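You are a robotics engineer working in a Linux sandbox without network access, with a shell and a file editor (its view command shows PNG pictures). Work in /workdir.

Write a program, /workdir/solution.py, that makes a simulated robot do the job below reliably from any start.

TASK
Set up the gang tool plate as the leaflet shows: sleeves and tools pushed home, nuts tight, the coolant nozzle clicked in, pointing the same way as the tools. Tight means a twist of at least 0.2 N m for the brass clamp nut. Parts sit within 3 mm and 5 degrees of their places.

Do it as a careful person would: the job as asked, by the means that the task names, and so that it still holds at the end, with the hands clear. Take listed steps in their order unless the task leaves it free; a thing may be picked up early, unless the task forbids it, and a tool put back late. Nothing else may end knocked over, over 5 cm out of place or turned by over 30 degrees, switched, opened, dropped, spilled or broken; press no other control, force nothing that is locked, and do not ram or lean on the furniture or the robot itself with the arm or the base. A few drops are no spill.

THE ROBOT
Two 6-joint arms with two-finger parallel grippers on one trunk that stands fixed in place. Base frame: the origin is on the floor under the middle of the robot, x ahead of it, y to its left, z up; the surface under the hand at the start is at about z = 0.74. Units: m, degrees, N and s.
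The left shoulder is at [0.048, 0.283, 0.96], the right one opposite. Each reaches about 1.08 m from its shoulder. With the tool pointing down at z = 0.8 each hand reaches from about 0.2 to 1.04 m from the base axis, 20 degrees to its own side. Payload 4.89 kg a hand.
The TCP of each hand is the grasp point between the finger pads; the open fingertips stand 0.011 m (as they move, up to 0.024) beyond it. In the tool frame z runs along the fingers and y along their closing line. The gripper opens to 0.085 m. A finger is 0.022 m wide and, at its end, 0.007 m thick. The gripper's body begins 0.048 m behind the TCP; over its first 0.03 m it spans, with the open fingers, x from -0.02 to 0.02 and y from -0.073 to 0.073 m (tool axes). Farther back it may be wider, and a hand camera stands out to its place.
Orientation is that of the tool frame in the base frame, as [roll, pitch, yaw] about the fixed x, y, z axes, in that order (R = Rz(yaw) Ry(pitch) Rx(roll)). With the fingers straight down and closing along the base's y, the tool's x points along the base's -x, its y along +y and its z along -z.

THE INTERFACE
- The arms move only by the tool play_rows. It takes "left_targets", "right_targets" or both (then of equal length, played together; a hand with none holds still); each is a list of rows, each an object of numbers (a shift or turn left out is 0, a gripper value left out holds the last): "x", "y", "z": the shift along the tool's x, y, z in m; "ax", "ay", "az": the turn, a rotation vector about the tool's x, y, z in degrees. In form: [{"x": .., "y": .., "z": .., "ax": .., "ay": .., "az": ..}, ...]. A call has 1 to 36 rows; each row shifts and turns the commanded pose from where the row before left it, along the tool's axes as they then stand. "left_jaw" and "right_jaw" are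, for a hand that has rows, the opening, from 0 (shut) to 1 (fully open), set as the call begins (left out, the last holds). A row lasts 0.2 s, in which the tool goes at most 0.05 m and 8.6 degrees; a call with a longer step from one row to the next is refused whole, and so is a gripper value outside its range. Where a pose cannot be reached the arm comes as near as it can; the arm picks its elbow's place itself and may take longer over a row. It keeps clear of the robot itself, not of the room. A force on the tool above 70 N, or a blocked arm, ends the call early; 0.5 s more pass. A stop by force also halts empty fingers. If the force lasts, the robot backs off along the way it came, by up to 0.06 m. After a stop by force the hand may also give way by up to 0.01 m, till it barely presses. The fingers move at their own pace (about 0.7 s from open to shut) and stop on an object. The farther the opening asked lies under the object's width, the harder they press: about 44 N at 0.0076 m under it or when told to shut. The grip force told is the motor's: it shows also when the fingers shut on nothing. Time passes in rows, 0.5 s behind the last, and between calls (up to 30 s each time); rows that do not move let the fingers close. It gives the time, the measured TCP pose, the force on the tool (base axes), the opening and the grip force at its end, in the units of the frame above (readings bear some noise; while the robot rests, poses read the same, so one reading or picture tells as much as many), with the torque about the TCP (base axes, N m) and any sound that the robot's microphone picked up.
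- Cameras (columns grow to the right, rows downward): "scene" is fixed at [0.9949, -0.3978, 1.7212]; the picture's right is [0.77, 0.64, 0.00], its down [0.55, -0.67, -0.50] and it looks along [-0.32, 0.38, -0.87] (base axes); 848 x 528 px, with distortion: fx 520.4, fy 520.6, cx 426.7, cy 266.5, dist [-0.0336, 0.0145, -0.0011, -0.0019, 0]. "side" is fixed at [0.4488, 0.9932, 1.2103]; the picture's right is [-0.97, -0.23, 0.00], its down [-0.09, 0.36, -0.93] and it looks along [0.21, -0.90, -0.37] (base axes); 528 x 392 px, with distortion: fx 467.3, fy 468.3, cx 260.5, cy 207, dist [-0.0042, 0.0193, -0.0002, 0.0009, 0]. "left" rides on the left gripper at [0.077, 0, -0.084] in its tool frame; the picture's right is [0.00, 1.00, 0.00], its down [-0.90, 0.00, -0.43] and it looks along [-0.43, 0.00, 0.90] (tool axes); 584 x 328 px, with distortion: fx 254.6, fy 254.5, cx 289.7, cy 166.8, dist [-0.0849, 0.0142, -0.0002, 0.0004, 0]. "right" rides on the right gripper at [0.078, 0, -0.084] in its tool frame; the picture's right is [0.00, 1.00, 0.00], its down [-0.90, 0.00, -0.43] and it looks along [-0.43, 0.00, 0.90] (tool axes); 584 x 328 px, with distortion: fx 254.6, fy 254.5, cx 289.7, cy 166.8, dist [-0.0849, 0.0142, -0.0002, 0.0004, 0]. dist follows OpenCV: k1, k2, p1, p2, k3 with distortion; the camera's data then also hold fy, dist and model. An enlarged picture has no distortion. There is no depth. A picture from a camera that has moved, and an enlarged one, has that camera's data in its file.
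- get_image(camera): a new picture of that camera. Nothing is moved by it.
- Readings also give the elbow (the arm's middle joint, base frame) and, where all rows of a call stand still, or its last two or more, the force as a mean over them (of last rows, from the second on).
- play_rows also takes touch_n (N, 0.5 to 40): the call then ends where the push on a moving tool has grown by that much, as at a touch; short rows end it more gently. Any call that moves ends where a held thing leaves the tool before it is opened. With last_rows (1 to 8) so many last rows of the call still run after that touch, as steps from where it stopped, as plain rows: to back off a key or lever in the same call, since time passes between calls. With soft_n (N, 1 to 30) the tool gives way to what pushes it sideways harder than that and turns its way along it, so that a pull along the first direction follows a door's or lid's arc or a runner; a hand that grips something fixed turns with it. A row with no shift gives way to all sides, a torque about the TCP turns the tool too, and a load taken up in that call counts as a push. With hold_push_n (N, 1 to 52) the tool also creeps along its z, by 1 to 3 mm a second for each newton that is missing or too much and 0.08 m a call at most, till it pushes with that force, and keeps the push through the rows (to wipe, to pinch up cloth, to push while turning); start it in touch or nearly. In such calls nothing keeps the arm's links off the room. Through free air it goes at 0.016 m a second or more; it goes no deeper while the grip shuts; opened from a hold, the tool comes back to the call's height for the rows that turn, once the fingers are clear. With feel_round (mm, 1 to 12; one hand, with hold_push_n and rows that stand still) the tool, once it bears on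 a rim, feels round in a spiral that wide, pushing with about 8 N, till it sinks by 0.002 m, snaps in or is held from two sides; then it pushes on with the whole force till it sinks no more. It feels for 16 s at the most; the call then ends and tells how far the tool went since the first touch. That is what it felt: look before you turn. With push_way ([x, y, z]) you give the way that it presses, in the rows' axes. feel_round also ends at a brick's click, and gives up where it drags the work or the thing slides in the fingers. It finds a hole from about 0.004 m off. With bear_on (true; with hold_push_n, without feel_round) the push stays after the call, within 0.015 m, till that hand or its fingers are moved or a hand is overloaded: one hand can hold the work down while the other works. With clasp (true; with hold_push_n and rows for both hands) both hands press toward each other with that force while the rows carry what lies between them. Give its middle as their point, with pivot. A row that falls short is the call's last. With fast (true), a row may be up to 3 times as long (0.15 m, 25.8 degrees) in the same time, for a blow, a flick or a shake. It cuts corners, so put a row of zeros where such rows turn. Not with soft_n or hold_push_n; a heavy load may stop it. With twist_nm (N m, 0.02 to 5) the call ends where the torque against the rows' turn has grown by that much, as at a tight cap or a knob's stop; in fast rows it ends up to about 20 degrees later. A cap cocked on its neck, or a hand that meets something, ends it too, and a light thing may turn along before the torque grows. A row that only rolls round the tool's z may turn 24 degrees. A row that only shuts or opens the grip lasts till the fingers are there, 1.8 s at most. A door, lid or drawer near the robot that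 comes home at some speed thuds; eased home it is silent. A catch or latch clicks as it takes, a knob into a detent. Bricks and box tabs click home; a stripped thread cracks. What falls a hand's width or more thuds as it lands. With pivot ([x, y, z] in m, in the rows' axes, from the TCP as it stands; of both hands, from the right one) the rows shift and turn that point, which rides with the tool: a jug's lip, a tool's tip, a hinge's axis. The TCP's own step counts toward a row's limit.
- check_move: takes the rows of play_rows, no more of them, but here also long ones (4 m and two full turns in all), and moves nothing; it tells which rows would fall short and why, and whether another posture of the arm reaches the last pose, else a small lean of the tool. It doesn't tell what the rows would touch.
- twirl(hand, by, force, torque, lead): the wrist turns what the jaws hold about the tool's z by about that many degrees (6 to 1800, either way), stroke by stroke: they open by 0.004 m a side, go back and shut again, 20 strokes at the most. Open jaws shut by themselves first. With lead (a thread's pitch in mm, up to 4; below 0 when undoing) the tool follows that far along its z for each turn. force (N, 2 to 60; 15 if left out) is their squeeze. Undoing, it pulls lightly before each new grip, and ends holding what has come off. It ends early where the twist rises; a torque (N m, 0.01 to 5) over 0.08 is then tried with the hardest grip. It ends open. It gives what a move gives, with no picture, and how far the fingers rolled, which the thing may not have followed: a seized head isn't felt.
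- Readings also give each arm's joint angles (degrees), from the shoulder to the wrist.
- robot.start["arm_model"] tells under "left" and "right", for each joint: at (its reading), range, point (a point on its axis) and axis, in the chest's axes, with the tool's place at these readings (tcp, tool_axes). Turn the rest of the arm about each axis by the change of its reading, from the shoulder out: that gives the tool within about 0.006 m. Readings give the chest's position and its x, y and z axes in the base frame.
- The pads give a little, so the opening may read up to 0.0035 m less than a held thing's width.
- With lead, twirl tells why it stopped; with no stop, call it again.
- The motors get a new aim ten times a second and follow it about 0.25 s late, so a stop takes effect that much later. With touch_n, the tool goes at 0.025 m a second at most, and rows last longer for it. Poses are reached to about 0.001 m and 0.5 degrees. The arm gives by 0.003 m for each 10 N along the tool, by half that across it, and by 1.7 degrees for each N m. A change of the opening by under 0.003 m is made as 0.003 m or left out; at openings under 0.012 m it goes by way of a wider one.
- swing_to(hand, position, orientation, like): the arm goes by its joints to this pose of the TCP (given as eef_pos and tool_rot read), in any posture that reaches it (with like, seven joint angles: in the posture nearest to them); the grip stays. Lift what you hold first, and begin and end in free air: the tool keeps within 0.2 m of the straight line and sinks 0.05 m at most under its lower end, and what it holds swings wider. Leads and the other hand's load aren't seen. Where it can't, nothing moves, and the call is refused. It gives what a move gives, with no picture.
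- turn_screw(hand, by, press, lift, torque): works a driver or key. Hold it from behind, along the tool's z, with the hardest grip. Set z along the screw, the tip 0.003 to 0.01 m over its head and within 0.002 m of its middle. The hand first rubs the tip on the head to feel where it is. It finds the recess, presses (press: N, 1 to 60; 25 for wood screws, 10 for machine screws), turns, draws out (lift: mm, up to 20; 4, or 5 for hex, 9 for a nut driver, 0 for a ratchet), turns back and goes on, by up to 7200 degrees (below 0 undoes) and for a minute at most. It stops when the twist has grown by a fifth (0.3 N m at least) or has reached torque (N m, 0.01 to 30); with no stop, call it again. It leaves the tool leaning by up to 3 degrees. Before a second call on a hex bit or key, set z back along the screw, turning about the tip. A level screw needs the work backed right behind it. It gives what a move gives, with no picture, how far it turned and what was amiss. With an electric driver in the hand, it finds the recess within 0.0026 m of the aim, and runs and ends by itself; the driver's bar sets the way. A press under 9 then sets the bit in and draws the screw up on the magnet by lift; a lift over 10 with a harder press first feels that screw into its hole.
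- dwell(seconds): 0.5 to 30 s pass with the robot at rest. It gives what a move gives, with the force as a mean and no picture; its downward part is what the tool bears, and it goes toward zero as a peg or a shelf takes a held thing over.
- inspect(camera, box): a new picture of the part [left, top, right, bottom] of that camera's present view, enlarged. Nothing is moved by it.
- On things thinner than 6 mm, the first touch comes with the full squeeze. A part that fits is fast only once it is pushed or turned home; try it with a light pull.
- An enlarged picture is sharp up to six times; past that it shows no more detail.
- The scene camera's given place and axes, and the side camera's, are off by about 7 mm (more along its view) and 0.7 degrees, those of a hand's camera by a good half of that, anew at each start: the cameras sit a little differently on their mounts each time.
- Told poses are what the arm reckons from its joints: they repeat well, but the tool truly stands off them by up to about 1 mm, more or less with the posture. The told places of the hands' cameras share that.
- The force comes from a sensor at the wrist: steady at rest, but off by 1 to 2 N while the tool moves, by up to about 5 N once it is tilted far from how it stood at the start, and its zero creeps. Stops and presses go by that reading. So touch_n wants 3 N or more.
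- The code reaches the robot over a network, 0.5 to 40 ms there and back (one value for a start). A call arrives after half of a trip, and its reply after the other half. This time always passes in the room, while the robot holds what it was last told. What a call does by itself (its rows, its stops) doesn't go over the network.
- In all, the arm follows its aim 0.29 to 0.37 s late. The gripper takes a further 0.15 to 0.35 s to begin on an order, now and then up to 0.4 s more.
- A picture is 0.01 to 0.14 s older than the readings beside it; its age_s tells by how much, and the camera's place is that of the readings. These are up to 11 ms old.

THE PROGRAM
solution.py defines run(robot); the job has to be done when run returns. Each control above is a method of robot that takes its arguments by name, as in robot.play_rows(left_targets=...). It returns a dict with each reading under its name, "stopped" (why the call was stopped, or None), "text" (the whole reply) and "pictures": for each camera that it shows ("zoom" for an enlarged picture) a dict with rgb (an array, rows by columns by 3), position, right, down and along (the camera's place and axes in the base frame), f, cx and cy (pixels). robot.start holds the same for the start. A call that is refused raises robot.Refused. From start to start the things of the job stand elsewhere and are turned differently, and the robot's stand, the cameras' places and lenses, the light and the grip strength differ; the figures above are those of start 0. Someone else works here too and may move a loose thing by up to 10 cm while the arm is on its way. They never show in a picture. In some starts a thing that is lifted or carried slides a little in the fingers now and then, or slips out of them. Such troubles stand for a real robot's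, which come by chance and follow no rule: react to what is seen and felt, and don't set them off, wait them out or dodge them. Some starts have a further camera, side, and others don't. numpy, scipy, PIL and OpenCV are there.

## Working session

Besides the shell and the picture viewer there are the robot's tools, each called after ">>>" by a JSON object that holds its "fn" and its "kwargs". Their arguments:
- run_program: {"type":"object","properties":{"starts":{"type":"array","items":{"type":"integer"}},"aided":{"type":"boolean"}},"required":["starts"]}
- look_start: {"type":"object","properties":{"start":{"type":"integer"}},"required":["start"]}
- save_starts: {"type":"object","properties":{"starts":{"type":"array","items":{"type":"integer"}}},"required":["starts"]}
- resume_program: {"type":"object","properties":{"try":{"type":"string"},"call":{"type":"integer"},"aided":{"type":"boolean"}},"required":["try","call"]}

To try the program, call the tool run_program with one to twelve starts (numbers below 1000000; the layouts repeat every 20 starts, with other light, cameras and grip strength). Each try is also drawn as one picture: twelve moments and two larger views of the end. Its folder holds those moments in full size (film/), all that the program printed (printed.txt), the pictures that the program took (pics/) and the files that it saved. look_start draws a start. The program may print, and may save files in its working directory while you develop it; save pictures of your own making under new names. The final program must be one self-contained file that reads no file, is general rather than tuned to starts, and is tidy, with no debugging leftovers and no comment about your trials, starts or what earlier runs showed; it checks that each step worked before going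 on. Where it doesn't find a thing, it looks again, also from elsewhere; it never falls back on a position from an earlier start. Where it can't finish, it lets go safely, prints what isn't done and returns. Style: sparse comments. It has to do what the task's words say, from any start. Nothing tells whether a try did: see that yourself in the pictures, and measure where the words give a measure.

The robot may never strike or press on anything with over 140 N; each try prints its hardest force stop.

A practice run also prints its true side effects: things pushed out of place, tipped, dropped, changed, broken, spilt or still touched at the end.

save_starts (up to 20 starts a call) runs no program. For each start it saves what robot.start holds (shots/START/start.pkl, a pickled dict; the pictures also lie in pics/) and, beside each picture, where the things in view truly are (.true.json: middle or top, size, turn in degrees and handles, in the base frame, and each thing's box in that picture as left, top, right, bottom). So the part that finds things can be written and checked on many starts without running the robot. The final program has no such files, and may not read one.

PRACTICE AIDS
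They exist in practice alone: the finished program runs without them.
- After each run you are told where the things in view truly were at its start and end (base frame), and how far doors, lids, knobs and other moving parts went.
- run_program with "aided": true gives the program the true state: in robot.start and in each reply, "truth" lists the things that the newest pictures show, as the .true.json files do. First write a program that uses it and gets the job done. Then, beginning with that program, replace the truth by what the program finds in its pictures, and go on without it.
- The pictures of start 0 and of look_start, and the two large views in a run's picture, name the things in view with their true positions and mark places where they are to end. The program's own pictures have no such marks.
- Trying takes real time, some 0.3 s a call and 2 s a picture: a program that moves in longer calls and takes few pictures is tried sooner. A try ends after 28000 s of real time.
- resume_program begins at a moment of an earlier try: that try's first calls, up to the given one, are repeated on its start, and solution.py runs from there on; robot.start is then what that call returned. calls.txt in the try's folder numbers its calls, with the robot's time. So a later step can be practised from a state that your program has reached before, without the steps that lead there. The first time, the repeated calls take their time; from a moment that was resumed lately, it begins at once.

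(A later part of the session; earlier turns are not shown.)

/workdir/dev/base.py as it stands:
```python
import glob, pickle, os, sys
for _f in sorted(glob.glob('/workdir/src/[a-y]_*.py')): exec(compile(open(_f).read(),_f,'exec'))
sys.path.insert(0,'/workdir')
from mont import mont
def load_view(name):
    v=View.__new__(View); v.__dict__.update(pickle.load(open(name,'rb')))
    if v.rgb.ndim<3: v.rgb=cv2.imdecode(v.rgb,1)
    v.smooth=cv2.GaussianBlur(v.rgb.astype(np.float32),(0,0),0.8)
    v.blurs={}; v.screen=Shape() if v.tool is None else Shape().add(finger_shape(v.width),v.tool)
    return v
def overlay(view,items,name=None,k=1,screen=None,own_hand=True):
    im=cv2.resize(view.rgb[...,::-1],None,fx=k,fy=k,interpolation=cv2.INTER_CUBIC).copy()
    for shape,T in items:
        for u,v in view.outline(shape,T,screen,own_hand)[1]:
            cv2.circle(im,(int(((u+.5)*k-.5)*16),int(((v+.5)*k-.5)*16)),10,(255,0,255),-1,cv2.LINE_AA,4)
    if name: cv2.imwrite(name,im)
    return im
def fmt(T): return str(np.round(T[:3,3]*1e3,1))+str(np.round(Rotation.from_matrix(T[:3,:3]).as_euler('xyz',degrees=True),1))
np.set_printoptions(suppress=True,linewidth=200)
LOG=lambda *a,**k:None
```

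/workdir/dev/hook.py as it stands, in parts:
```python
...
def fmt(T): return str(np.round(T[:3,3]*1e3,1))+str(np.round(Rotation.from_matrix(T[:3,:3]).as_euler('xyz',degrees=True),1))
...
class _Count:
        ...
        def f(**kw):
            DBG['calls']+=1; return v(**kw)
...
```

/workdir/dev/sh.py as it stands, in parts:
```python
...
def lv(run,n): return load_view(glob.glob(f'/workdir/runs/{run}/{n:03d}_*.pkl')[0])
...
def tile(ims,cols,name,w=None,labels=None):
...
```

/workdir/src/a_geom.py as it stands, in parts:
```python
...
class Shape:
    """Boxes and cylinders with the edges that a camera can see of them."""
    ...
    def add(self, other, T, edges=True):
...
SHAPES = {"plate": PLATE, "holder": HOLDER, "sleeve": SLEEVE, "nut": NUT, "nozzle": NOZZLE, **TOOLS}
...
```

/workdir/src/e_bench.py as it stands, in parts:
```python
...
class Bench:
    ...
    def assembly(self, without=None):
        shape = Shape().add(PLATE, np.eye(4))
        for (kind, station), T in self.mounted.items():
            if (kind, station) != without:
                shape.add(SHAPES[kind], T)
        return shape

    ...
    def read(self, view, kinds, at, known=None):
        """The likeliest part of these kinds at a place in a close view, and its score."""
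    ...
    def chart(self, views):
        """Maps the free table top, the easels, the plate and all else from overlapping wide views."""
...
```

>>> {"fn": "run_program", "kwargs": {"starts": [17,3,7,12]}}

```text
start 17: the program ran to its end; ended at 1692 s after 983 calls; force stops 0; side effects: none; picture: runs/016_start17/film.png
truly, at the start (base frame, m): gang tool plate middle [0.713, -0.036, 0.775], turned -91.0 degrees; split tool holder middle [0.511, 0.062, 0.76], turned 65.0 degrees; bronze reducing sleeve middle [0.768, -0.26, 0.77], turned -90.0 degrees; red bar stop middle [0.639, -0.371, 0.77], turned -90.0 degrees; split tool holder middle [0.431, 0.208, 0.76], turned -27.0 degrees; bronze reducing sleeve middle [0.768, -0.316, 0.77], turned -90.0 degrees; yellow center drill middle [0.641, -0.259, 0.77], turned -90.0 degrees; split tool holder middle [0.643, 0.259, 0.76], turned 122.0 degrees; bronze reducing sleeve middle [0.768, -0.372, 0.77], turned -90.0 degrees; blue twist drill middle [0.629, -0.427, 0.77], turned -90.0 degrees; split tool holder middle [0.507, 0.192, 0.76], turned -158.0 degrees; bronze reducing sleeve middle [0.767, -0.428, 0.77], turned -90.0 degrees; green countersink middle [0.639, -0.315, 0.77], turned -90.0 degrees; brass clamp nut middle [0.62, -0.075, 0.748], turned -126.0 degrees; brass clamp nut middle [0.512, -0.167, 0.748], turned -75.0 degrees; brass clamp nut middle [0.666, 0.192, 0.748], turned 3.0 degrees
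truly, at the end (base frame, m): gang tool plate middle [0.713, -0.036, 0.775], turned -91.0 degrees; split tool holder middle [0.715, 0.015, 0.776], turned -93.0 degrees; bronze reducing sleeve middle [0.707, 0.088, 0.778], turned -93.0 degrees; red bar stop middle [0.676, 0.09, 0.777], turned -92.0 degrees; split tool holder middle [0.713, -0.051, 0.776], turned -93.0 degrees; bronze reducing sleeve middle [0.706, 0.022, 0.778], turned -93.0 degrees; yellow center drill middle [0.676, 0.024, 0.777], turned -93.0 degrees; split tool holder middle [0.712, -0.117, 0.776], turned -93.0 degrees; bronze reducing sleeve middle [0.704, -0.044, 0.778], turned -92.0 degrees; blue twist drill middle [0.629, -0.427, 0.77], turned -90.0 degrees; split tool holder middle [0.716, 0.081, 0.776], turned -93.0 degrees; bronze reducing sleeve middle [0.703, -0.11, 0.778], turned -92.0 degrees; green countersink middle [0.639, -0.316, 0.77], turned -90.0 degrees; brass clamp nut middle [0.62, -0.075, 0.748], turned -126.0 degrees; brass clamp nut middle [0.512, -0.167, 0.748], turned -75.0 degrees; brass clamp nut middle [0.666, 0.192, 0.748], turned 3.0 degrees
dev time limit
Not done: yellow 2, blue 3, green 4, nut 1, nut 2, nut 3, nut 4, nozzle 1
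calls 983 t 1691.5 real 2729 fail {'yel1': 106.3}

start 3: the program ran to its end; ended at 1679 s after 1006 calls; force stops 0; side effects: none; picture: runs/016_start3/film.png
truly, at the start (base frame, m): gang tool plate middle [0.831, 0.15, 0.775], turned -96.0 degrees; split tool holder middle [0.569, 0.144, 0.76], turned -25.0 degrees; bronze reducing sleeve middle [0.869, -0.26, 0.77], turned -113.0 degrees; red bar stop middle [0.706, -0.313, 0.77], turned -113.0 degrees; split tool holder middle [0.552, 0.237, 0.76], turned -170.0 degrees; bronze reducing sleeve middle [0.847, -0.312, 0.77], turned -113.0 degrees; yellow center drill middle [0.751, -0.21, 0.77], turned -113.0 degrees; split tool holder middle [0.941, 0.253, 0.76], turned 148.0 degrees; bronze reducing sleeve middle [0.825, -0.363, 0.77], turned -113.0 degrees; blue twist drill middle [0.676, -0.361, 0.77], turned -113.0 degrees; split tool holder middle [0.936, 0.182, 0.76], turned 75.0 degrees; bronze reducing sleeve middle [0.803, -0.415, 0.77], turned -113.0 degrees; green countersink middle [0.728, -0.261, 0.77], turned -113.0 degrees; brass clamp nut middle [0.962, 0.369, 0.748], turned 9.0 degrees; brass clamp nut middle [0.771, -0.058, 0.748], turned 101.0 degrees; brass clamp nut middle [0.691, 0.057, 0.748], turned -109.0 degrees
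truly, at the end (base frame, m): gang tool plate middle [0.816, 0.052, 0.775], turned -79.0 degrees; split tool holder middle [0.807, 0.103, 0.776], turned -80.0 degrees; bronze reducing sleeve middle [0.784, 0.173, 0.778], turned -81.0 degrees; red bar stop middle [0.753, 0.168, 0.777], turned -81.0 degrees; split tool holder middle [0.819, 0.038, 0.776], turned -80.0 degrees; bronze reducing sleeve middle [0.797, 0.108, 0.778], turned -80.0 degrees; yellow center drill middle [0.751, -0.21, 0.77], turned -113.0 degrees; split tool holder middle [0.794, 0.168, 0.776], turned -80.0 degrees; bronze reducing sleeve middle [0.809, 0.043, 0.778], turned -80.0 degrees; blue twist drill middle [0.676, -0.361, 0.77], turned -113.0 degrees; split tool holder middle [0.832, -0.027, 0.776], turned -81.0 degrees; bronze reducing sleeve middle [0.822, -0.022, 0.778], turned -81.0 degrees; green countersink middle [0.728, -0.261, 0.77], turned -113.0 degrees; brass clamp nut middle [0.962, 0.369, 0.748], turned 9.0 degrees; brass clamp nut middle [0.771, -0.058, 0.748], turned 101.0 degrees; brass clamp nut middle [0.691, 0.057, 0.748], turned -109.0 degrees
dev time limit
Not done: red 1, yellow 2, blue 3, green 4, nut 1, nut 2, nut 3, nut 4, nozzle 1
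calls 1006 t 1679.2 real 2894 fail {'hol0': 0.3, 'sle1': 1, 'sle3': 2, 'red0': 104}

start 7: the program ran to its end; ended at 1860 s after 1068 calls; force stops 0; side effects: none; picture: runs/016_start7/film.png
truly, at the start (base frame, m): gang tool plate middle [0.759, 0.03, 0.775], turned -95.0 degrees; split tool holder middle [0.658, 0.04, 0.76], turned 29.0 degrees; bronze reducing sleeve middle [0.656, -0.201, 0.77], turned -64.0 degrees; red bar stop middle [0.588, -0.358, 0.77], turned -64.0 degrees; split tool holder middle [0.66, 0.271, 0.76], turned -11.0 degrees; bronze reducing sleeve middle [0.681, -0.252, 0.77], turned -64.0 degrees; yellow center drill middle [0.541, -0.256, 0.77], turned -64.0 degrees; split tool holder middle [0.5, 0.057, 0.76], turned -124.0 degrees; bronze reducing sleeve middle [0.705, -0.302, 0.77], turned -64.0 degrees; blue twist drill middle [0.604, -0.413, 0.77], turned -64.0 degrees; split tool holder middle [0.584, 0.052, 0.76], turned 21.0 degrees; bronze reducing sleeve middle [0.729, -0.353, 0.77], turned -64.0 degrees; green countersink middle [0.565, -0.307, 0.77], turned -64.0 degrees; brass clamp nut middle [0.593, 0.322, 0.748], turned 107.0 degrees; brass clamp nut middle [0.679, 0.445, 0.748], turned -7.0 degrees; brass clamp nut middle [0.797, 0.503, 0.748], turned -141.0 degrees
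truly, at the end (base frame, m): gang tool plate middle [0.759, 0.03, 0.775], turned -95.0 degrees; split tool holder middle [0.771, 0.147, 0.776], turned -97.0 degrees; bronze reducing sleeve middle [0.756, 0.089, 0.778], turned -97.0 degrees; red bar stop middle [0.732, 0.158, 0.777], turned -96.0 degrees; split tool holder middle [0.752, -0.05, 0.776], turned -96.0 degrees; bronze reducing sleeve middle [0.763, 0.155, 0.778], turned -97.0 degrees; yellow center drill middle [0.727, 0.093, 0.777], turned -97.0 degrees; split tool holder middle [0.758, 0.015, 0.776], turned -97.0 degrees; bronze reducing sleeve middle [0.75, 0.023, 0.778], turned -97.0 degrees; blue twist drill middle [0.604, -0.413, 0.77], turned -64.0 degrees; split tool holder middle [0.765, 0.081, 0.776], turned -97.0 degrees; bronze reducing sleeve middle [0.744, -0.043, 0.778], turned -96.0 degrees; green countersink middle [0.565, -0.307, 0.77], turned -64.0 degrees; brass clamp nut middle [0.593, 0.322, 0.748], turned 107.0 degrees; brass clamp nut middle [0.679, 0.445, 0.748], turned -7.0 degrees; brass clamp nut middle [0.797, 0.503, 0.748], turned -141.0 degrees
dev time limit
Not done: yellow 2, blue 3, green 4, nut 1, nut 2, nut 3, nut 4, nozzle 1
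calls 1068 t 1860.1 real 3005 fail {'sle0': 1, 'sle1': 1, 'yel1': 107}

start 12: the program ran to its end; ended at 781 s after 509 calls; force stops 0; side effects: none; picture: runs/016_start12/film.png
truly, at the start (base frame, m): gang tool plate middle [0.74, 0.021, 0.775], turned 19.0 degrees; split tool holder middle [0.697, 0.262, 0.76], turned 155.0 degrees; bronze reducing sleeve middle [0.866, -0.131, 0.77], turned -87.0 degrees; red bar stop middle [0.743, -0.25, 0.77], turned -87.0 degrees; split tool holder middle [0.805, 0.237, 0.76], turned -164.0 degrees; bronze reducing sleeve middle [0.869, -0.187, 0.77], turned -87.0 degrees; yellow center drill middle [0.738, -0.138, 0.77], turned -87.0 degrees; split tool holder middle [0.544, 0.335, 0.76], turned 111.0 degrees; bronze reducing sleeve middle [0.872, -0.243, 0.77], turned -87.0 degrees; blue twist drill middle [0.737, -0.306, 0.77], turned -87.0 degrees; split tool holder middle [0.786, 0.369, 0.76], turned -66.0 degrees; bronze reducing sleeve middle [0.875, -0.299, 0.77], turned -87.0 degrees; green countersink middle [0.74, -0.194, 0.77], turned -87.0 degrees; brass clamp nut middle [0.779, 0.133, 0.748], turned 102.0 degrees; brass clamp nut middle [0.581, 0.428, 0.748], turned -176.0 degrees; brass clamp nut middle [0.998, 0.365, 0.748], turned 32.0 degrees
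truly, at the end (base frame, m): gang tool plate middle [0.74, 0.021, 0.775], turned 19.0 degrees; split tool holder middle [0.697, 0.262, 0.76], turned 155.0 degrees; bronze reducing sleeve middle [0.866, -0.131, 0.77], turned -87.0 degrees; red bar stop middle [0.743, -0.25, 0.77], turned -87.0 degrees; split tool holder middle [0.805, 0.237, 0.76], turned -164.0 degrees; bronze reducing sleeve middle [0.869, -0.187, 0.77], turned -87.0 degrees; yellow center drill middle [0.738, -0.138, 0.77], turned -87.0 degrees; split tool holder middle [0.544, 0.335, 0.76], turned 111.0 degrees; bronze reducing sleeve middle [0.872, -0.243, 0.77], turned -87.0 degrees; blue twist drill middle [0.737, -0.306, 0.77], turned -87.0 degrees; split tool holder middle [0.786, 0.369, 0.76], turned -66.0 degrees; bronze reducing sleeve middle [0.875, -0.299, 0.77], turned -87.0 degrees; green countersink middle [0.74, -0.194, 0.77], turned -87.0 degrees; brass clamp nut middle [0.779, 0.133, 0.748], turned 102.0 degrees; brass clamp nut middle [0.581, 0.428, 0.748], turned -176.0 degrees; brass clamp nut middle [0.998, 0.365, 0.748], turned 32.0 degrees
Not done: holder 1, holder 2, holder 3, holder 4, sleeve 1, sleeve 2, sleeve 3, sleeve 4, red 1, yellow 2, blue 3, green 4, nut 1, nut 2, nut 3, nut 4, nozzle 1
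calls 509 t 781.3 real 1323 fail {'hol0': 9}
```

```bash
cd /workdir; for s in 17 3 7; do echo == $s; grep -E " EXP " runs/016_start$s/log.txt | awk '{$1="";$2="";$3="";print}' | sed -E 's/\[ +/[/g; s/ +/ /g' | python -c "
import sys,re
rows={}
for l in sys.stdin:
    k=l.split(\"'\")[1]; n=[float(x) for x in re.findall(r'-?\d+\.?\d*(?:e-?\d+)?',l.split(')',1)[1])]
    rows.setdefault(k,[]).append('(%.1f,%.1f)>(%.1f,%.1f):%.1f%s'%(n[2],n[3],n[4],n[5],n[6],'!' if 'True' in l else ''))
for k,v in rows.items(): print(k,' '.join(v[:7])); print('   ',' '.join(v[7:]))
"; done
```

```text
== 17
holder (-2.1,0.3)>(-2.3,0.6):0.6! (-1.3,-0.7)>(-1.3,-0.8):0.8! (-0.3,-1.1)>(-0.4,-0.6):5.5 (0.1,-0.6)>(0.0,-0.1):5.5 (0.5,-0.3)>(0.5,-0.4):5.8 (1.5,-0.5)>(1.0,-0.0):1.1! (2.7,-0.8)>(2.4,-0.6):0.9!
    (-0.1,-2.4)>(0.1,-2.5):0.9! (-0.3,-1.9)>(-0.2,-1.8):0.9! (-0.1,-1.8)>(-0.0,-1.5):0.7! (0.0,0.5)>(-0.1,0.5):2.2! (0.0,0.9)>(-0.1,0.7):3.3! (-0.3,2.0)>(-0.2,2.5):0.7
sleeve (-2.1,0.1)>(-0.7,0.3):0.7! (-0.8,-1.2)>(-0.4,-1.2):0.4! (0.9,-0.6)>(1.1,-0.3):0.5! (0.9,-1.3)>(1.4,-0.9):0.5! (1.6,-0.6)>(2.0,-0.5):0.7! (2.5,-1.1)>(3.0,-0.9):0.3! (2.9,-0.7)>(3.5,-0.8):0.4
    (1.1,-2.4)>(1.4,-2.5):0.3! (0.6,-2.4)>(1.5,-2.5):0.3 (1.3,-2.1)>(1.7,-1.6):0.5 (1.2,-0.5)>(1.5,-0.2):0.8 (1.0,0.5)>(1.1,0.7):3.4 (1.3,1.0)>(1.3,0.9):3.6
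red (-2.0,0.4)>(-1.7,-0.1):4.5 (-1.3,-0.0)>(-1.1,0.1):4.8 (-0.1,0.2)>(-0.8,0.3):4.7 (0.3,-0.3)>(0.1,0.0):0.8! (3.7,0.8)>(4.1,1.0):-0.6! (3.8,0.0)>(4.3,0.3):-0.8! (4.5,0.5)>(4.2,0.5):-0.7!
    (2.9,-1.5)>(2.8,-1.5):-0.6! (3.5,-0.8)>(2.9,-1.1):-0.7! (2.5,0.3)>(2.9,0.1):-0.6! (3.0,1.2)>(3.5,1.4):-0.5! (2.1,2.0)>(2.4,2.3):-0.5! (2.8,1.6)>(3.0,1.9):-0.6!
== 3
holder (-2.1,0.4)>(-2.1,0.4):-0.1! (-0.6,1.1)>(-1.1,0.3):5.3 (0.5,1.2)>(-0.5,0.3):2.0! (0.6,1.4)>(0.6,1.5):0.0! (1.7,1.0)>(1.4,1.1):0.1! (2.6,0.4)>(2.4,0.6):0.1! (2.5,0.3)>(2.6,0.5):0.2!
    (1.5,-1.1)>(1.2,-0.9):0.2! (1.0,-0.7)>(0.8,-0.7):0.2! (0.4,0.3)>(-0.2,0.3):0.6! (1.0,1.7)>(1.4,1.5):0.4! (1.2,2.6)>(0.9,1.6):0.1! (1.0,3.8)>(0.6,2.9):0.2!
sleeve (-1.8,0.7)>(-2.5,1.6):0.5! (-0.3,-1.1)>(0.2,-0.9):0.4! (0.0,-1.6)>(0.5,-0.9):0.4! (0.2,-1.3)>(0.7,-0.9):0.7! (1.1,-0.6)>(1.0,-1.0):0.6! (1.9,-0.4)>(2.3,-0.2):0.6! (2.4,-1.4)>(2.7,-0.9):0.7!
    (0.7,-3.5)>(0.7,-2.9):0.7! (0.2,-2.6)>(1.0,-2.5):0.4! (0.1,-0.9)>(0.1,-1.5):0.6! (0.1,0.2)>(-0.2,0.8):6.4 (0.3,1.1)>(0.2,0.8):6.4 (0.4,1.4)>(0.9,1.3):5.9
red (-2.4,-0.6)>(-1.7,0.0):-1.2! (-2.6,0.9)>(-2.2,1.3):-1.0! (-2.3,1.0)>(-1.5,1.6):-0.8! (-2.1,0.7)>(-1.7,0.8):-1.1! (-0.5,0.9)>(-0.6,1.7):-0.8! (1.0,0.8)>(0.4,0.6):3.8 (0.8,0.7)>(1.3,0.8):3.5
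    (-0.7,-0.8)>(-0.1,-0.0):-1.0! (-1.9,-0.2)>(-1.5,-0.7):-0.9! (-0.8,0.9)>(-1.1,0.7):-0.8! (-1.2,1.9)>(-0.4,1.5):-0.6! (-1.9,2.8)>(-1.6,3.0):-0.9! (-0.9,2.8)>(-0.5,3.7):-0.7!
== 7
holder (-2.1,-0.4)>(-1.3,-0.1):4.5 (-2.0,0.3)>(-1.5,0.1):5.5 (-0.9,-0.0)>(-0.9,0.1):5.5 (-0.2,0.1)>(-0.6,0.1):3.0! (1.0,-1.6)>(0.8,-1.3):1.2! (2.2,-0.7)>(2.1,-0.6):1.1! (1.9,-0.3)>(2.1,-0.1):1.4!
    (-0.6,-3.0)>(-0.4,-3.0):1.2! (0.0,-2.2)>(0.1,-2.4):1.2! (0.0,-1.4)>(-0.2,-0.8):1.6! (0.3,-0.7)>(0.5,-0.6):1.2! (-0.3,0.7)>(-0.6,-0.0):1.9! (-0.0,1.4)>(0.0,1.4):1.1!
sleeve (-1.7,-0.1)>(-2.0,0.4):4.3 (-1.8,0.4)>(-1.5,0.2):4.5 (-1.1,0.0)>(-0.7,0.3):4.8 (-0.2,0.0)>(0.1,0.5):4.6 (0.6,0.1)>(0.8,0.3):4.8 (1.6,0.3)>(1.3,0.5):3.9 (1.7,0.1)>(2.2,0.7):3.3
    (0.4,-1.7)>(0.5,-0.8):-0.3! (-0.5,-1.9)>(0.5,-1.5):-1.1! (-0.6,-1.8)>(0.8,-0.2):0.1! (-0.9,-0.4)>(0.1,0.0):-0.1! (0.2,0.5)>(1.5,1.4):1.1 (-0.6,1.3)>(1.2,1.5):1.2
red (-1.9,-0.1)>(-2.3,0.3):5.2 (-1.9,-0.5)>(-1.7,-0.1):5.2 (-1.0,0.1)>(-1.3,0.1):5.2 (-0.4,-0.1)>(-0.9,0.4):4.7 (-0.0,-0.4)>(-0.1,0.3):0.7! (1.9,-0.1)>(2.8,0.1):-1.1! (1.7,0.4)>(3.3,0.1):-0.8!
    (-0.6,-0.9)>(-0.4,-0.9):-1.1! (-0.0,-0.5)>(-0.9,-0.5):5.1 (-0.5,0.1)>(-0.3,-0.1):4.7 (-0.7,1.5)>(-0.6,1.1):5.4 (-0.8,2.3)>(-0.7,1.9):0.3! (0.5,3.2)>(0.7,3.4):-0.8!
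```

```bash
cd /workdir && for s in 17 3 7 12; do echo == $s; grep -E " (trouble|moved|recovery|gone|plate_move|carried|detour|survey) " runs/016_start$s/log.txt | sed -E 's/^[0-9,]{8,} /... /' | cut -c1-130 | head -9; done; grep -E "yellow', 1|yellow " runs/016_start17/log.txt | grep -v identify | head -12 | cut -c1-150
```

```text
== 17
... c59 t54 survey {} [709.4 -37.6 740. ][  0.   0. -91.] [849.9 -83.2 740. ][0.  0.  0.7] [ 839.8 -835.1  740. ][ 0.  -0.  -3.1]
    c464 t725 moved ('yellow', 1) the yellow lies differently
    c496 t776 trouble ('yellow', 1) the yellow isn't home
... c525 t808 survey {'yellow': 1} [710.3 -37.1 740. ][  0.    0.  -91.1] [849.3 -83.7 740. ][ 0.  -0.   0.5] [ 835.4 -844.6  740.
... c558 t868 survey {'yellow': 1} [712.2 -37.4 740. ][  0.    0.  -91.3] [849.5 -79.1 740. ][-0.  -0.   0.6] [ 839.5 -846.5  740.
    c558 t868 trouble ('yellow', 1) the yellow or the plate is not to be seen
... c587 t918 survey {'yellow': 1} [710.3 -37.  740. ][  0.    0.  -91.3] [849.3 -82.8 740. ][0.  0.  0.4] [ 840. -847.  740.][-0.
... c618 t977 survey {'yellow': 1} [712.5 -37.4 740. ][  0.    0.  -91.4] [849.3 -79.2 740. ][-0.  -0.   0.3] [ 839.3 -846.5  740.
... c648 t1027 survey {'yellow': 1} [710.8 -36.9 740. ][  0.    0.  -91.3] [849.2 -83.4 740. ][0.  0.  0.4] [ 835.2 -844.7  740. ]
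== 3
... c60 t56 survey {} [831.1 150.4 740. ][  0.   0. -96.] [977.7 -51.5 740. ][-0.   0.  -1.9] [ 905.6 -779.9  740. ][ 0.  -0.  -5.
    c60 t56 plate_move left [810.  50. 740.][  0.   0. -81.] []
    c71 t95 carried None [811.2  50.3 740. ][  0.    0.  -81.2]
    c75 t99 moved ('holder', 0) the plate has been moved to where there is room
    c368 t572 trouble ('sleeve', 1) the sleeve can't be seated as it is held
    c478 t747 trouble ('sleeve', 3) the sleeve can't be seated as it is held
    c540 t848 trouble ('sleeve', 3) the sleeve isn't home
... c568 t880 survey {} [815.9  51.6 740. ][  0.    0.  -79.1] [977.5 -51.4 740. ][-0.  -0.  -1.9] [ 906.1 -775.5  740. ][-0.  -0.
    c657 t1022 trouble ('red', 0) the red isn't home
== 7
... c59 t54 survey {} [757.9  29.7 740. ][  0.    0.  -95.5] [853.2 -62.  740. ][-0.   0.  -1.9] [ 817.3 -813.5  740. ][ 0.   0.  
    c310 t493 trouble ('sleeve', 0) the sleeve can't be seated as it is held
    c346 t556 trouble ('sleeve', 1) the right hand didn't get there: None
    c515 t810 trouble ('yellow', 1) the right hand didn't get there: None
    c544 t848 trouble ('yellow', 1) the yellow isn't home
... c574 t883 survey {'yellow': 1} [758.6  30.1 740. ][  0.    0.  -95.6] [852.9 -68.6 740. ][ 0.   0.  -1.9] [ 823.4 -814.8  740.
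... c605 t942 survey {'yellow': 1} [758.1  29.6 740. ][  0.    0.  -95.4] [858.2 -65.5 740. ][ 0.  -0.  -3.4] [ 822.6 -814.5  740.
... c632 t989 survey {'yellow': 1} [758.2  30.4 740. ][  0.    0.  -95.5] [852.7 -68.8 740. ][ 0.   0.  -1.9] [ 823.2 -814.5  740.
... c663 t1049 survey {'yellow': 1} [758.   29.5 740. ][  0.    0.  -95.5] [858.4 -59.9 740. ][ 0.   0.  -3.4] [ 822.6 -814.4  740
== 12
018 c49 t49 gone blue [ 761.1 -324.4  750.2][179.2  87.5 179.8]
... c60 t62 survey {} None [942.4  97.4 740. ][-0.  -0.   1.8] [ 957.5 -680.   740. ][ 0.  -0.   3.4]
... c90 t114 survey {} None [942.4  98.2 740. ][0.  0.  2.1] [ 955.5 -675.4  740. ][0.  0.  2.4]
    c90 t114 trouble ('holder', 0) the holder or the plate is not to be seen
... c116 t152 survey {} None [942.8  92.7 740. ][0.  0.  1.9] [ 957.5 -679.4  740. ][0.  0.  3.3]
... c146 t200 survey {} None [942.7  98.9 740. ][-0.   0.   1.9] [ 957.1 -679.1  740. ][0.  0.  3.2]
    c146 t200 trouble ('holder', 0) the holder or the plate is not to be seen
... c172 t239 survey {} None [942.9  91.  740. ][-0.   0.   1.8] [ 959.5 -681.3  740. ][-0.   0.   3.8]
... c202 t288 survey {} None [942.8  98.5 740. ][-0.   0.   1.9] [ 955.6 -675.6  740. ][0.  0.  2.5]
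    c460 t714 pick ('yellow', 1) left 0.397
    c464 t725 moved ('yellow', 1) the yellow lies differently
    c464 t725 pick ('yellow', 1) left 0.107
116 c470 t734 near yellow 0.852 [-0.  -0.3  0.1][ 0.   0.  -0.1]
    c476 t742 closed yellow 0.0195 [ 0.1 -0.  -0.1][-0.  -0.4 -0. ]
117 c479 t747 held yellow 0.816 [ 0.  -0.3 -0. ][-0. -0.  0.]
119 c481 t751 held yellow 0.631 [-0.1  0.1 -0. ][-0.  0.  0.]
    c486 t758 poke ('yellow', 1) [ -0.2   0.2 -30.2][ 0.2 -0.   0.1] [ 0.5  1.  -0.6]
    c487 t760 poke ('yellow', 1) [  1.6   1.7 -31.5][ 0.2 -0.   0.1] [ 0.1  0.1 -0.6]
    c488 t762 poke ('yellow', 1) [  3.    3.1 -32.1][0.3 0.4 0.1] [-1.   0.4 -0.7]
    c489 t764 poke ('yellow', 1) [  1.    3.1 -32.1][ 0.3  0.3 -0.2] [-0.9 -0.2 -0.9]
    c490 t768 poke ('yellow', 1) [  0.5   1.6 -21.8][0.5 0.1 0.1] [-1.6 -2.3 -0.3]
```

```bash
cd /workdir && grep -E " c(49[0-6]) " runs/016_start17/log.txt | cut -c1-150; grep -E " c(3[0-4][0-9]|51[0-5]|53[5-9]|54[0-4]) " runs/016_start7/log.txt | grep -v -E "EXP|plate|push|reach_in"| cut -c1-150;  grep -E " c(35[0-9]|36[0-8]|46[0-9]|47[0-8]|53[0-9]|540|65[0-7]) " runs/016_start3/log.txt | grep -v -E "EXP|plate|reach_in"| cut -c1-150
```

```text
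    c490 t768 poke ('yellow', 1) [  0.5   1.6 -21.8][0.5 0.1 0.1] [-1.6 -2.3 -0.3]
    c491 t769 push ('yellow', 1) 6 [  0.2   1.2 -18. ][0.5 0.2 0.1] [ 0.3 -0.6 -0.1] False
    c492 t772 push ('yellow', 1) 10 [-0.   1.  -0.2][0.5 0.1 0.1] [-0.9 -0.3  0.5] False
121 c496 t776 plate 0.617 [-1.3  0.1  0. ][ 0.   0.  -0.1]
122 c496 t776 measure ('yellow', 1) 0.285 0.875 [-0.  0. -0.][-0.  0. -0.]
    c496 t776 trouble ('yellow', 1) the yellow isn't home
072 c310 t493 held sleeve 0.871 [-0.4 -0.2  3.5][  0.  -10.3   0.1]
    c310 t493 trouble ('sleeve', 0) the sleeve can't be seated as it is held
074 c312 t497 held sleeve 0.89 [-0.2  0.2  0. ][ 0.   0.1 -0.2]
    c317 t507 pick ('sleeve', 0) right 0.102
075 c319 t512 identify ['sleeve'] [ 0.674 -0.253  0.77 ] sleeve[ 670.8 -257.3  769.8][ 177.9   89.8 -156.4]C 0.797
076 c323 t515 near sleeve 0.863 [-0.1  0.2  0.4][-0.2  0.4 -0. ]
    c327 t520 closed sleeve 0.0238 [-0.4  0.  -0.6][-0.   0.1 -0. ]
077 c330 t526 held sleeve 0.867 [ 0.1 -0.1 -0.1][ 0. -0.  0.]
079 c332 t530 held sleeve 0.876 [ 0.2  0.2 -0. ][-0.  -0.1 -0. ]
    c337 t538 poke ('sleeve', 0) [ -0.3   0.1 -27.6][0.1 0.1 0.3] [-0.4  0.7 -0.4]
082 c345 t550 measure ('sleeve', 0) 0.809 0.631 [-0.   0.1  0.5][0.  0.1 0. ]
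    c345 t550 pick ('sleeve', 1) left 0.167
    c346 t556 trouble ('sleeve', 1) the right hand didn't get there: None
    c346 t556 pick ('sleeve', 1) left 0.167
083 c348 t560 identify ['sleeve'] [0.72  0.25  0.751] sleeve[721.6 255.  751.3][-180.    81.9   88.9]0.74 0.878
118 c514 t805 measure ('red', 0) 0.622 0.914 [0.  0.2 0.7][ 0.2 -0.  -0. ]
    c514 t805 pick ('yellow', 1) right 0.0964
    c515 t810 trouble ('yellow', 1) the right hand didn't get there: None
123 c535 t834 held yellow 0.566 [-0.2 -0.2 -0. ][-0.  0.  0.]
    c538 t840 poke ('yellow', 1) [ -0.6   0.4 -22.2][ 0.6 -0.1  0.3] [-1.1  1.3  1. ]
126 c544 t848 measure ('yellow', 1) 0.301 0.915 [0.  0.1 0.2][-0.  0.  0.]
    c544 t848 trouble ('yellow', 1) the yellow isn't home
    c350 t535 poke ('sleeve', 1) [ -2.4   0.1 -33.4][-0.4  0.4 -0.2] [ 0.7 -0.9 -0.5]
    c351 t537 poke ('sleeve', 1) [ -3.1  -0.9 -33.7][-0.4  0.4 -0.4] [-0.1 -0.1 -0.7]
    c352 t540 poke ('sleeve', 1) [ -3.3  -2.3 -33.7][ 0.3  0.3 -0.1] [-0.9 -1.2 -0.8]
    c353 t542 poke ('sleeve', 1) [ -1.3  -0.8 -33.4][ 0.3 -0.2  0.3] [-0.3 -0.7 -0.3]
    c354 t544 poke ('sleeve', 1) [ -0.8  -1.3 -33.5][0.4 0.2 0.2] [ 0.5 -0.3 -0.4]
    c355 t546 poke ('sleeve', 1) [ -0.3   0.2 -33.3][ 0.1  0.1 -0. ] [-0.2 -0.9 -0.5]
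    c356 t549 poke ('sleeve', 1) [ -0.9   1.3 -33. ][ 0.3 -0.   0.2] [-0.2 -0.2  0. ]
    c357 t551 poke ('sleeve', 1) [ -1.8   1.3 -33.1][0.4 0.3 0.1] [ 0.3 -1.4 -0.6]
    c358 t554 poke ('sleeve', 1) [ -4.5   0.9 -33.5][0.4 0.2 0.1] [-1.1  0.   0.2]
    c359 t556 poke ('sleeve', 1) [ -3.8   0.1 -33.6][ 0.3 -0.2 -0. ] [ 0.2 -1.1 -0.5]
    c360 t558 poke ('sleeve', 1) [ -4.2  -0.4 -33.6][ 0.5  0.1 -0.1] [ 0.  -0.1  0.1]
    c361 t560 poke ('sleeve', 1) [ -3.3  -2.2 -33.7][0.1 0.1 0.1] [-0.2 -0.7 -0.6]
    c362 t562 poke ('sleeve', 1) [ -4.1  -2.3 -33.7][ 0.2 -0.  -0.1] [-0.8 -0.4 -0.1]
    c363 t565 poke ('sleeve', 1) [ -1.7  -3.  -33.5][ 0.3 -0.1  0.4] [-0.8 -1.  -0.3]
    c364 t567 poke ('sleeve', 1) [ -1.4  -2.2 -33.7][0.4 0.3 0.3] [ 0.2 -0.4 -0.2]
    c365 t569 poke ('sleeve', 1) [ -0.5  -1.6 -33.5][0.5 0.2 0.1] [ 0.1  0.  -0.1]
087 c368 t572 held sleeve 0.875 [-0.7 -0.3  1.2][ 0.  -7.7  0.3]
    c368 t572 trouble ('sleeve', 1) the sleeve can't be seated as it is held
    c460 t712 poke ('sleeve', 3) [ -1.1   1.3 -34.5][0.1 0.3 0.1] [ 0.2 -0.2 -0.1]
    c461 t714 poke ('sleeve', 3) [ -1.1   0.2 -34.4][-0.  -0.3  0.5] [-0.3 -0.3  0.2]
    c462 t716 poke ('sleeve', 3) [ -0.1  -0.7 -34.7][ 0.2  0.4 -0.1] [ 0.1 -0.6  1.1]
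    c463 t718 poke ('sleeve', 3) [  0.1  -0.7 -34.6][ 0.2  0.4 -0.2] [-0.2 -0.2  0.4]
    c464 t721 poke ('sleeve', 3) [  2.1   0.4 -33.8][ 0.2 -0.  -0.3] [-0.5  0.1  0.5]
    c465 t723 poke ('sleeve', 3) [  1.7   0.6 -33.8][ 0.3  0.5 -0.4] [-0.1 -0.6 -0.4]
    c466 t725 poke ('sleeve', 3) [  1.    1.2 -33.9][-0.2 -0.1  0.2] [-0.9 -1.1 -0.3]
    c467 t728 poke ('sleeve', 3) [  0.3   2.5 -34. ][-0.2 -0.1  0. ] [ 0.2 -0.6 -0.1]
    c468 t730 poke ('sleeve', 3) [ -1.    2.1 -34.3][-0.2 -0.1  0.3] [ 0.3 -0.5  0.3]
    c469 t732 poke ('sleeve', 3) [ -2.1   1.2 -34.4][-0.2 -0.2  0.1] [ 0.4 -0.5  0.4]
    c470 t734 poke ('sleeve', 3) [ -2.3   0.6 -34.5][-0.2 -0.1  0.1] [-0.5 -0.2  0.3]
    c471 t736 poke ('sleeve', 3) [ -1.8  -1.  -34.8][-0.1 -0.1 -0.1] [-0.5 -0.5 -0.2]
    c472 t738 poke ('sleeve', 3) [ -0.8  -1.1 -34.9][-0.5 -0.5  0.1] [-1.  -0.1 -0.3]
    c473 t740 poke ('sleeve', 3) [ -0.1  -2.  -34.5][0.1 0.2 0.1] [-0.3  0.4 -0.3]
    c474 t743 poke ('sleeve', 3) [  0.5  -1.4 -34.5][0.1 0.3 0.1] [-1.  -0.2 -0.4]
    c475 t745 poke ('sleeve', 3) [  2.2  -1.2 -34.1][0.1 0.2 0.1] [-0.2  0.   0.5]
112 c478 t747 held sleeve 0.91 [-0.6  0.1  3.3][ -0.  -20.5  -0. ]
    c478 t747 trouble ('sleeve', 3) the sleeve can't be seated as it is held
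    c532 t836 poke ('sleeve', 3) [  0.9  -0.2 -27.4][-0.2  0.1 -0.3] [ 0.2 -1.6 -1.4]
    c533 t838 push ('sleeve', 3) 6 [  0.4  -0.2 -16.3][ 0.   0.1 -0.3] [ 0.6 -0.5  0.2] False
    c534 t841 push ('sleeve', 3) 10 [ 0.7 -0.  -2.3][ 0.   0.7 -0.1] [ 0.6 -0.4  0.2] False
    c535 t843 push ('sleeve', 3) 16 [ 1.   0.  -2.2][ 0.   0.5 -0.2] [ 0.6 -0.5  0.5] False
    c536 t844 push ('sleeve', 3) 24 [ 0.7 -0.2  3.7][-0.2  1.  -0.4] [-15.8  -7.7   2.2] False
126 c540 t848 measure ('sleeve', 3) 0.855 0.623 [ 0.  -0.  -2.7][0.1 0.  0. ]
    c540 t848 trouble ('sleeve', 3) the sleeve isn't home
    c651 t1013 poke ('red', 0) [  0.4  -0.2 -23.1][-0.1 -0.3 -0.1] [ 0.9 -0.8 -0.7]
    c652 t1015 push ('red', 0) 6 [  0.5  -0.4 -14.6][ 0.1 -0.3 -0.2] [ 0.5 -0.1  0.2] False
    c653 t1018 push ('red', 0) 10 [ 0.1 -0.2  2. ][-0.1 -0.6  0.1] [-0.8 -1.1 -0.7] False
153 c657 t1022 measure ('red', 0) 0.215 0.879 [-0.   0.1 -0.8][0. 0. 0.]
    c657 t1022 trouble ('red', 0) the red isn't home
```

```bash
cd /workdir && cat > dev/u6.py <<'EOF'
exec(open('/workdir/dev/sh.py').read())
ims=[];lab=[]
for spec in sys.argv[2].split(','):
    st,n=map(int,spec.split(':')); v=lv(f'{sys.argv[1]}_start{st}',n); a=v.extra['args']; sc=v.extra['scene']
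    b=Bench(); b.plate=sc['plate']; b.mounted=sc['mounted']; items=[]; screen=None
    if 'T' in v.extra:
        if isinstance(a[0],tuple): items=[(SHAPES[a[0][0]],v.extra['T'])]; screen=Shape().add(b.assembly(a[0]),b.plate,edges=False)
        elif isinstance(a[0],str): items=[(SHAPES[a[0]],v.extra['T'])]
        else: items=[(b.assembly(),v.extra['T'])]
    ims.append(overlay(v,items,screen=screen)); lab.append(spec)
tile(ims,int(sys.argv[3]) if len(sys.argv)>3 else 3,'v/a.png',labels=lab,w=int(sys.argv[4]) if len(sys.argv)>4 else 1400)
EOF
python dev/u6.py 016 17:122,7:126,3:153,3:126,17:119,17:120 3 1500; grep -c . runs/016_start12/log.txt; sed -n '/survey/{p;q}' runs/016_start12/log.txt | cut -c1-60
```

```text
47
020,021,022,023,024,025,026,027,028,029,030,031 c60 t62 surv
```

View /workdir/v/a.png

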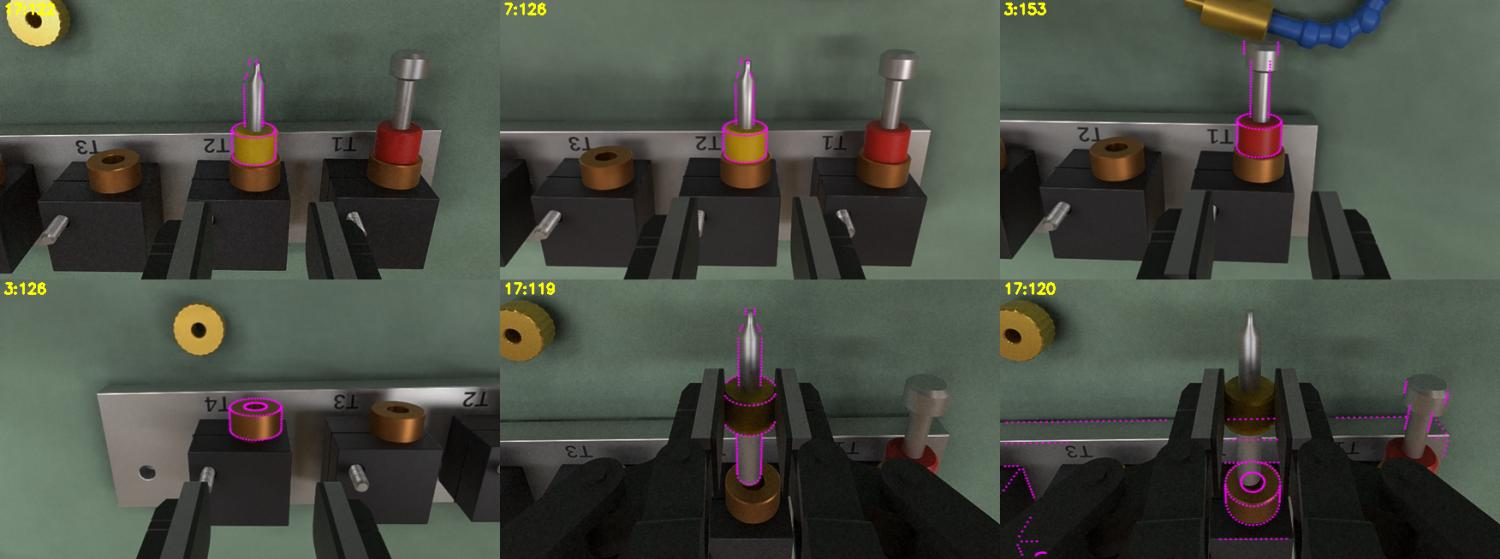

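```bash
cd /workdir && cat > dev/pushes.py <<'EOF'
import re,sys,glob
for run in sys.argv[1:]:
    out=[];cur=None
    for l in open(f'/workdir/runs/{run}/log.txt'):
        m=re.search(r" (push|measure|poke) \('(\w+)', (\d)\) (.*)",l)
        if not m: continue
        n=[float(x) for x in re.findall(r'-?\d+\.?\d*(?:e-?\d+)?',m[4].replace('None','9'))]
        k=m[2][:3]+m[3]
        if k!=cur: out.append('| '+k); cur=k
        if m[1]=='poke':
            if out[-1][0]=='p': out[-1]='p%d'%(int(out[-1][1:])+1)
            else: out.append('p1')
        elif m[1]=='push': out.append('%d:%.1f'%(n[0],n[3]))
        else: out.append('M%.2f(%.1f)'%(n[0],n[4]))
    print(run,' '.join(out))
EOF
python dev/pushes.py 015_start3 015_start7 016_start17 016_start3 016_start7; grep -E "^ *(346|347|515) " runs/016_start7/calls.txt | cut -c1-400; sed -n 346p runs/016_start7/calls.txt | cut -c1-300
cat > dev/u7.py <<'EOF'
exec(open('/workdir/dev/sh.py').read())
run=sys.argv[1]; F=sorted(glob.glob(f'runs/{run}/*_wide.pkl'))[:12]; V=[load_view(f) for f in F]
tile([v.rgb[...,::-1] for v in V],4,'v/a.png',w=1500,labels=[f[-12:-9] for f in F])
EOF
python dev/u7.py 016_start12
```

```text
015_start3 | hol0 6:0.9 10:0.9 M0.88(0.6) | hol1 6:0.6 10:0.6 M0.79(0.3) | hol2 6:-0.9 10:-0.9 M0.78(-1.2) | hol3 6:1.1 10:0.9 M0.86(0.3) | sle0 6:-0.4 10:0.3 M0.85(-0.4) | sle1 6:-2.2 10:-1.8 16:-0.6 M0.57(-0.1) | sle2 6:-0.9 10:-0.6 M0.90(0.1) | sle3 6:-1.5 10:-1.4 16:0.2 M0.86(-0.5)
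015_start7 | hol0 6:37.3 10:37.3 16:-0.3 M0.86(-1.4) | hol1 6:-0.6 10:-0.6 M0.89(-1.4) | hol2 6:-0.8 10:-0.8 M0.84(-1.1) | hol3 6:18.5 10:8.9 16:-1.0 M0.87(-1.2) | sle0 6:0.0 10:0.1 M0.88(0.4) | sle1 6:3.3 10:3.3 M0.92(0.2) | sle2 6:-7.5 10:1.1 M0.89(0.4) | sle3 6:-8.8 10:-0.8 M0.87(0.0) | red0 6:0.9 10:1.1 6:0.1 10:0.1 6:0.1 10:0.3 M0.44(-0.3) | yel1 6:1.5 10:2.0 M0.73(0.2)
016_start17 | hol0 p6 6:-0.2 10:-0.2 M0.83(-0.4) | hol1 p1 6:37.8 10:9.9 16:-0.1 M0.80(-0.5) | hol2 p1 6:37.6 10:9.7 16:-0.3 M0.84(-0.7) | hol3 p1 6:37.7 10:8.7 16:-0.3 M0.84(-0.5) | sle0 p1 6:-1.3 10:-1.2 16:-1.0 M0.63(0.1) | sle1 p1 6:-1.7 10:-1.6 16:-0.8 M0.84(0.5) | sle2 p1 6:-9.7 10:-1.1 16:-0.4 M0.86(0.4) | sle3 p1 6:-1.7 10:-1.5 16:-0.8 M0.85(0.5) | red0 p1 6:-17.5 10:-17.1 16:0.5 M0.41(0.5) | yel1 p5 6:-18.0 10:-0.2 M0.28(-0.0)
016_start3 | hol0 p1 6:0.8 10:0.8 M0.90(0.6) | hol1 p6 6:38.8 10:0.9 M0.81(0.6) | hol2 p1 6:37.1 10:-0.7 M0.79(-1.1) | hol3 p4 6:11.0 10:9.3 16:0.8 M0.85(0.7) | sle0 p1 6:-0.7 10:-0.4 M0.55(-0.4) | sle1 p20 6:-16.0 10:-0.3 M0.89(0.1) | sle2 p1 6:-9.0 10:-0.3 M0.91(0.3) | sle3 p39 6:-16.3 10:-2.3 16:-2.2 24:3.7 M0.85(-2.7) 6:-0.4 10:-0.3 M0.87(-0.3) | red0 p1 6:-14.6 10:2.0 M0.21(-0.8)
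016_start7 | hol0 p5 6:9.4 10:-0.7 M0.75(-1.1) | hol1 p1 6:37.3 10:-0.6 M0.79(-1.4) | hol2 p8 6:37.7 10:-0.0 M0.81(-0.9) | hol3 p19 6:42.3 10:36.3 16:-0.7 M0.65(-1.0) | sle0 p1 6:-16.5 10:-2.0 16:-1.8 24:0.7 M0.81(0.5) | sle1 p1 6:-15.4 10:-9.6 16:-0.2 M0.85(0.5) | sle2 p3 6:-25.1 10:-23.8 16:2.2 M0.86(0.8) | sle3 p1 6:-22.7 10:1.4 M0.85(0.4) | red0 p1 6:-17.3 10:-17.2 16:-16.6 24:1.4 M0.62(0.7) | yel1 p1 6:0.6 10:0.6 M0.30(0.2)
346 556.0 s play_rows
347 560.3 s play_rows
515 809.6 s play_rows
346 556.0 s play_rows
```

View /workdir/v/a.png

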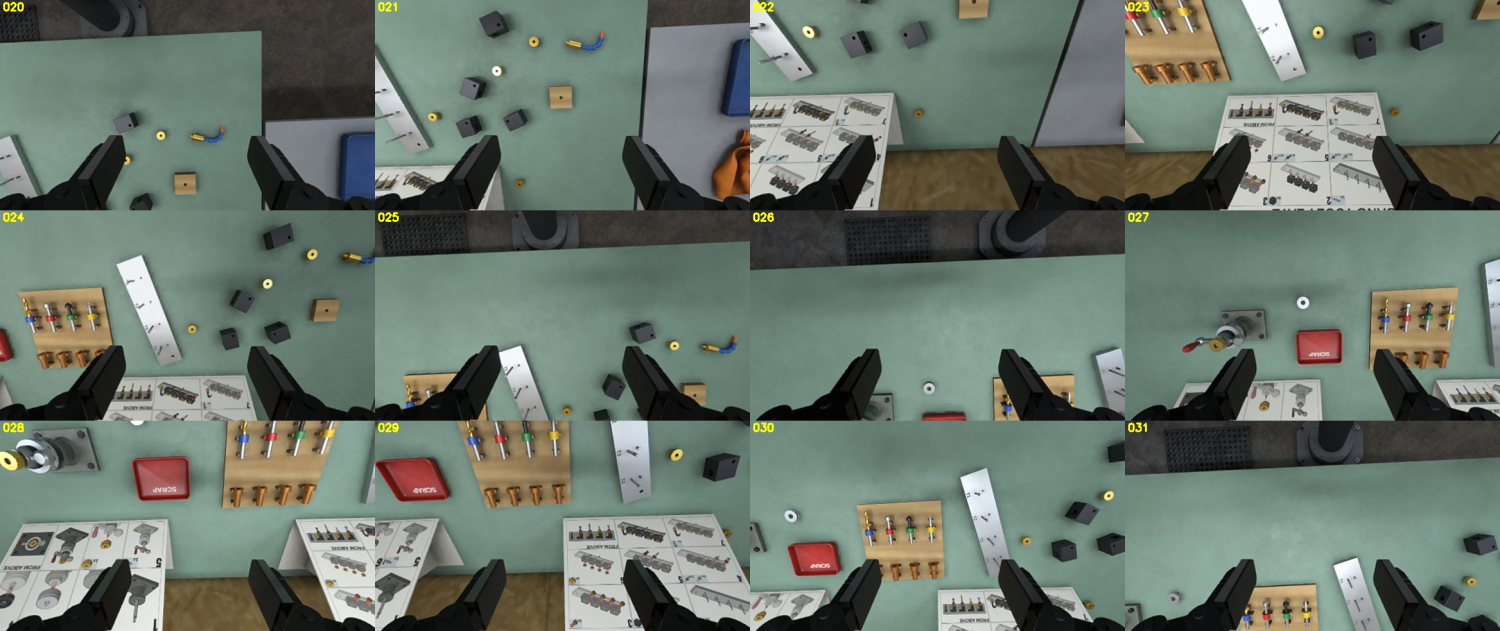

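```bash
cd /workdir && cat > dev/u8.py <<'EOF'
exec(open('/workdir/dev/sh.py').read())
run=sys.argv[1]; F=sorted(glob.glob(f'runs/{run}/*_wide.pkl'))[:12]; V=[load_view(f) for f in F]
b=Bench(); real=Bench.fit_plate
def fp(s,view,T,play,turns):
    r=real(s,view,T,play,turns); print('  ',[i for i,v in enumerate(V) if v is view],fmt(T),fmt(r[0]),round(r[1],2)); return r
Bench.fit_plate=fp
b.chart(V); print(b.plate is not None and fmt(b.plate))
EOF
python dev/u8.py 016_start12
```

```text
   [0] [265. 530. 740.][ 0.  0. 93.] [268.7 504.2 740. ][ 0.   0.  92.6] 0.26
   [5] [265. 530. 740.][ 0.  0. 93.] [266.7 514.  740. ][ 0.   0.  92.5] 0.19
   [11] [265. 530. 740.][ 0.  0. 93.] [280.9 503.1 740. ][ 0.  0. 87.] 0.22
   [0] [265. 530. 740.][  0.   0. -87.] [268.8 502.5 740. ][  0.    0.  -87.4] 0.26
   [5] [265. 530. 740.][  0.   0. -87.] [264.8 555.5 740. ][  0.    0.  -87.5] 0.22
   [11] [265. 530. 740.][  0.   0. -87.] [280.9 503.1 740. ][  0.   0. -93.] 0.22
   [2] [985. 770. 740.][0. 0. 3.] [982.9 764.4 740. ][0.  0.  2.4] 0.26
   [1] [985. 770. 740.][0. 0. 3.] [1015.2  764.3  740. ][0.  0.  5.3] 0.44
   [3] [985. 770. 740.][0. 0. 3.] [969.6 757.7 740. ][0.  0.  8.9] 0.73
   [2] [985. 770. 740.][   0.    0. -177.] [966.5 763.7 740. ][   0.     0.  -177.6] 0.24
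   [1] [985. 770. 740.][   0.    0. -177.] [996.6 765.2 740. ][   0.     0.  -176.9] 0.32
   [3] [985. 770. 740.][   0.    0. -177.] [969.6 757.7 740. ][   0.     0.  -171.1] 0.73
   [0] [260. 830. 740.][ 0.  0. 93.] [256.  801.2 740. ][ 0.   0.  92.2] 0.07
   [1] [260. 830. 740.][ 0.  0. 93.] [260. 830. 740.][ 0.  0. 87.] 0.0
   [2] [260. 830. 740.][ 0.  0. 93.] [260. 830. 740.][ 0.  0. 87.] 0.0
   [0] [260. 830. 740.][  0.   0. -87.] [262.4 810.4 740. ][  0.    0.  -90.5] 0.07
   [1] [260. 830. 740.][  0.   0. -87.] [260. 830. 740.][  0.   0. -93.] 0.0
   [2] [260. 830. 740.][  0.   0. -87.] [260. 830. 740.][  0.   0. -93.] 0.0
False
```

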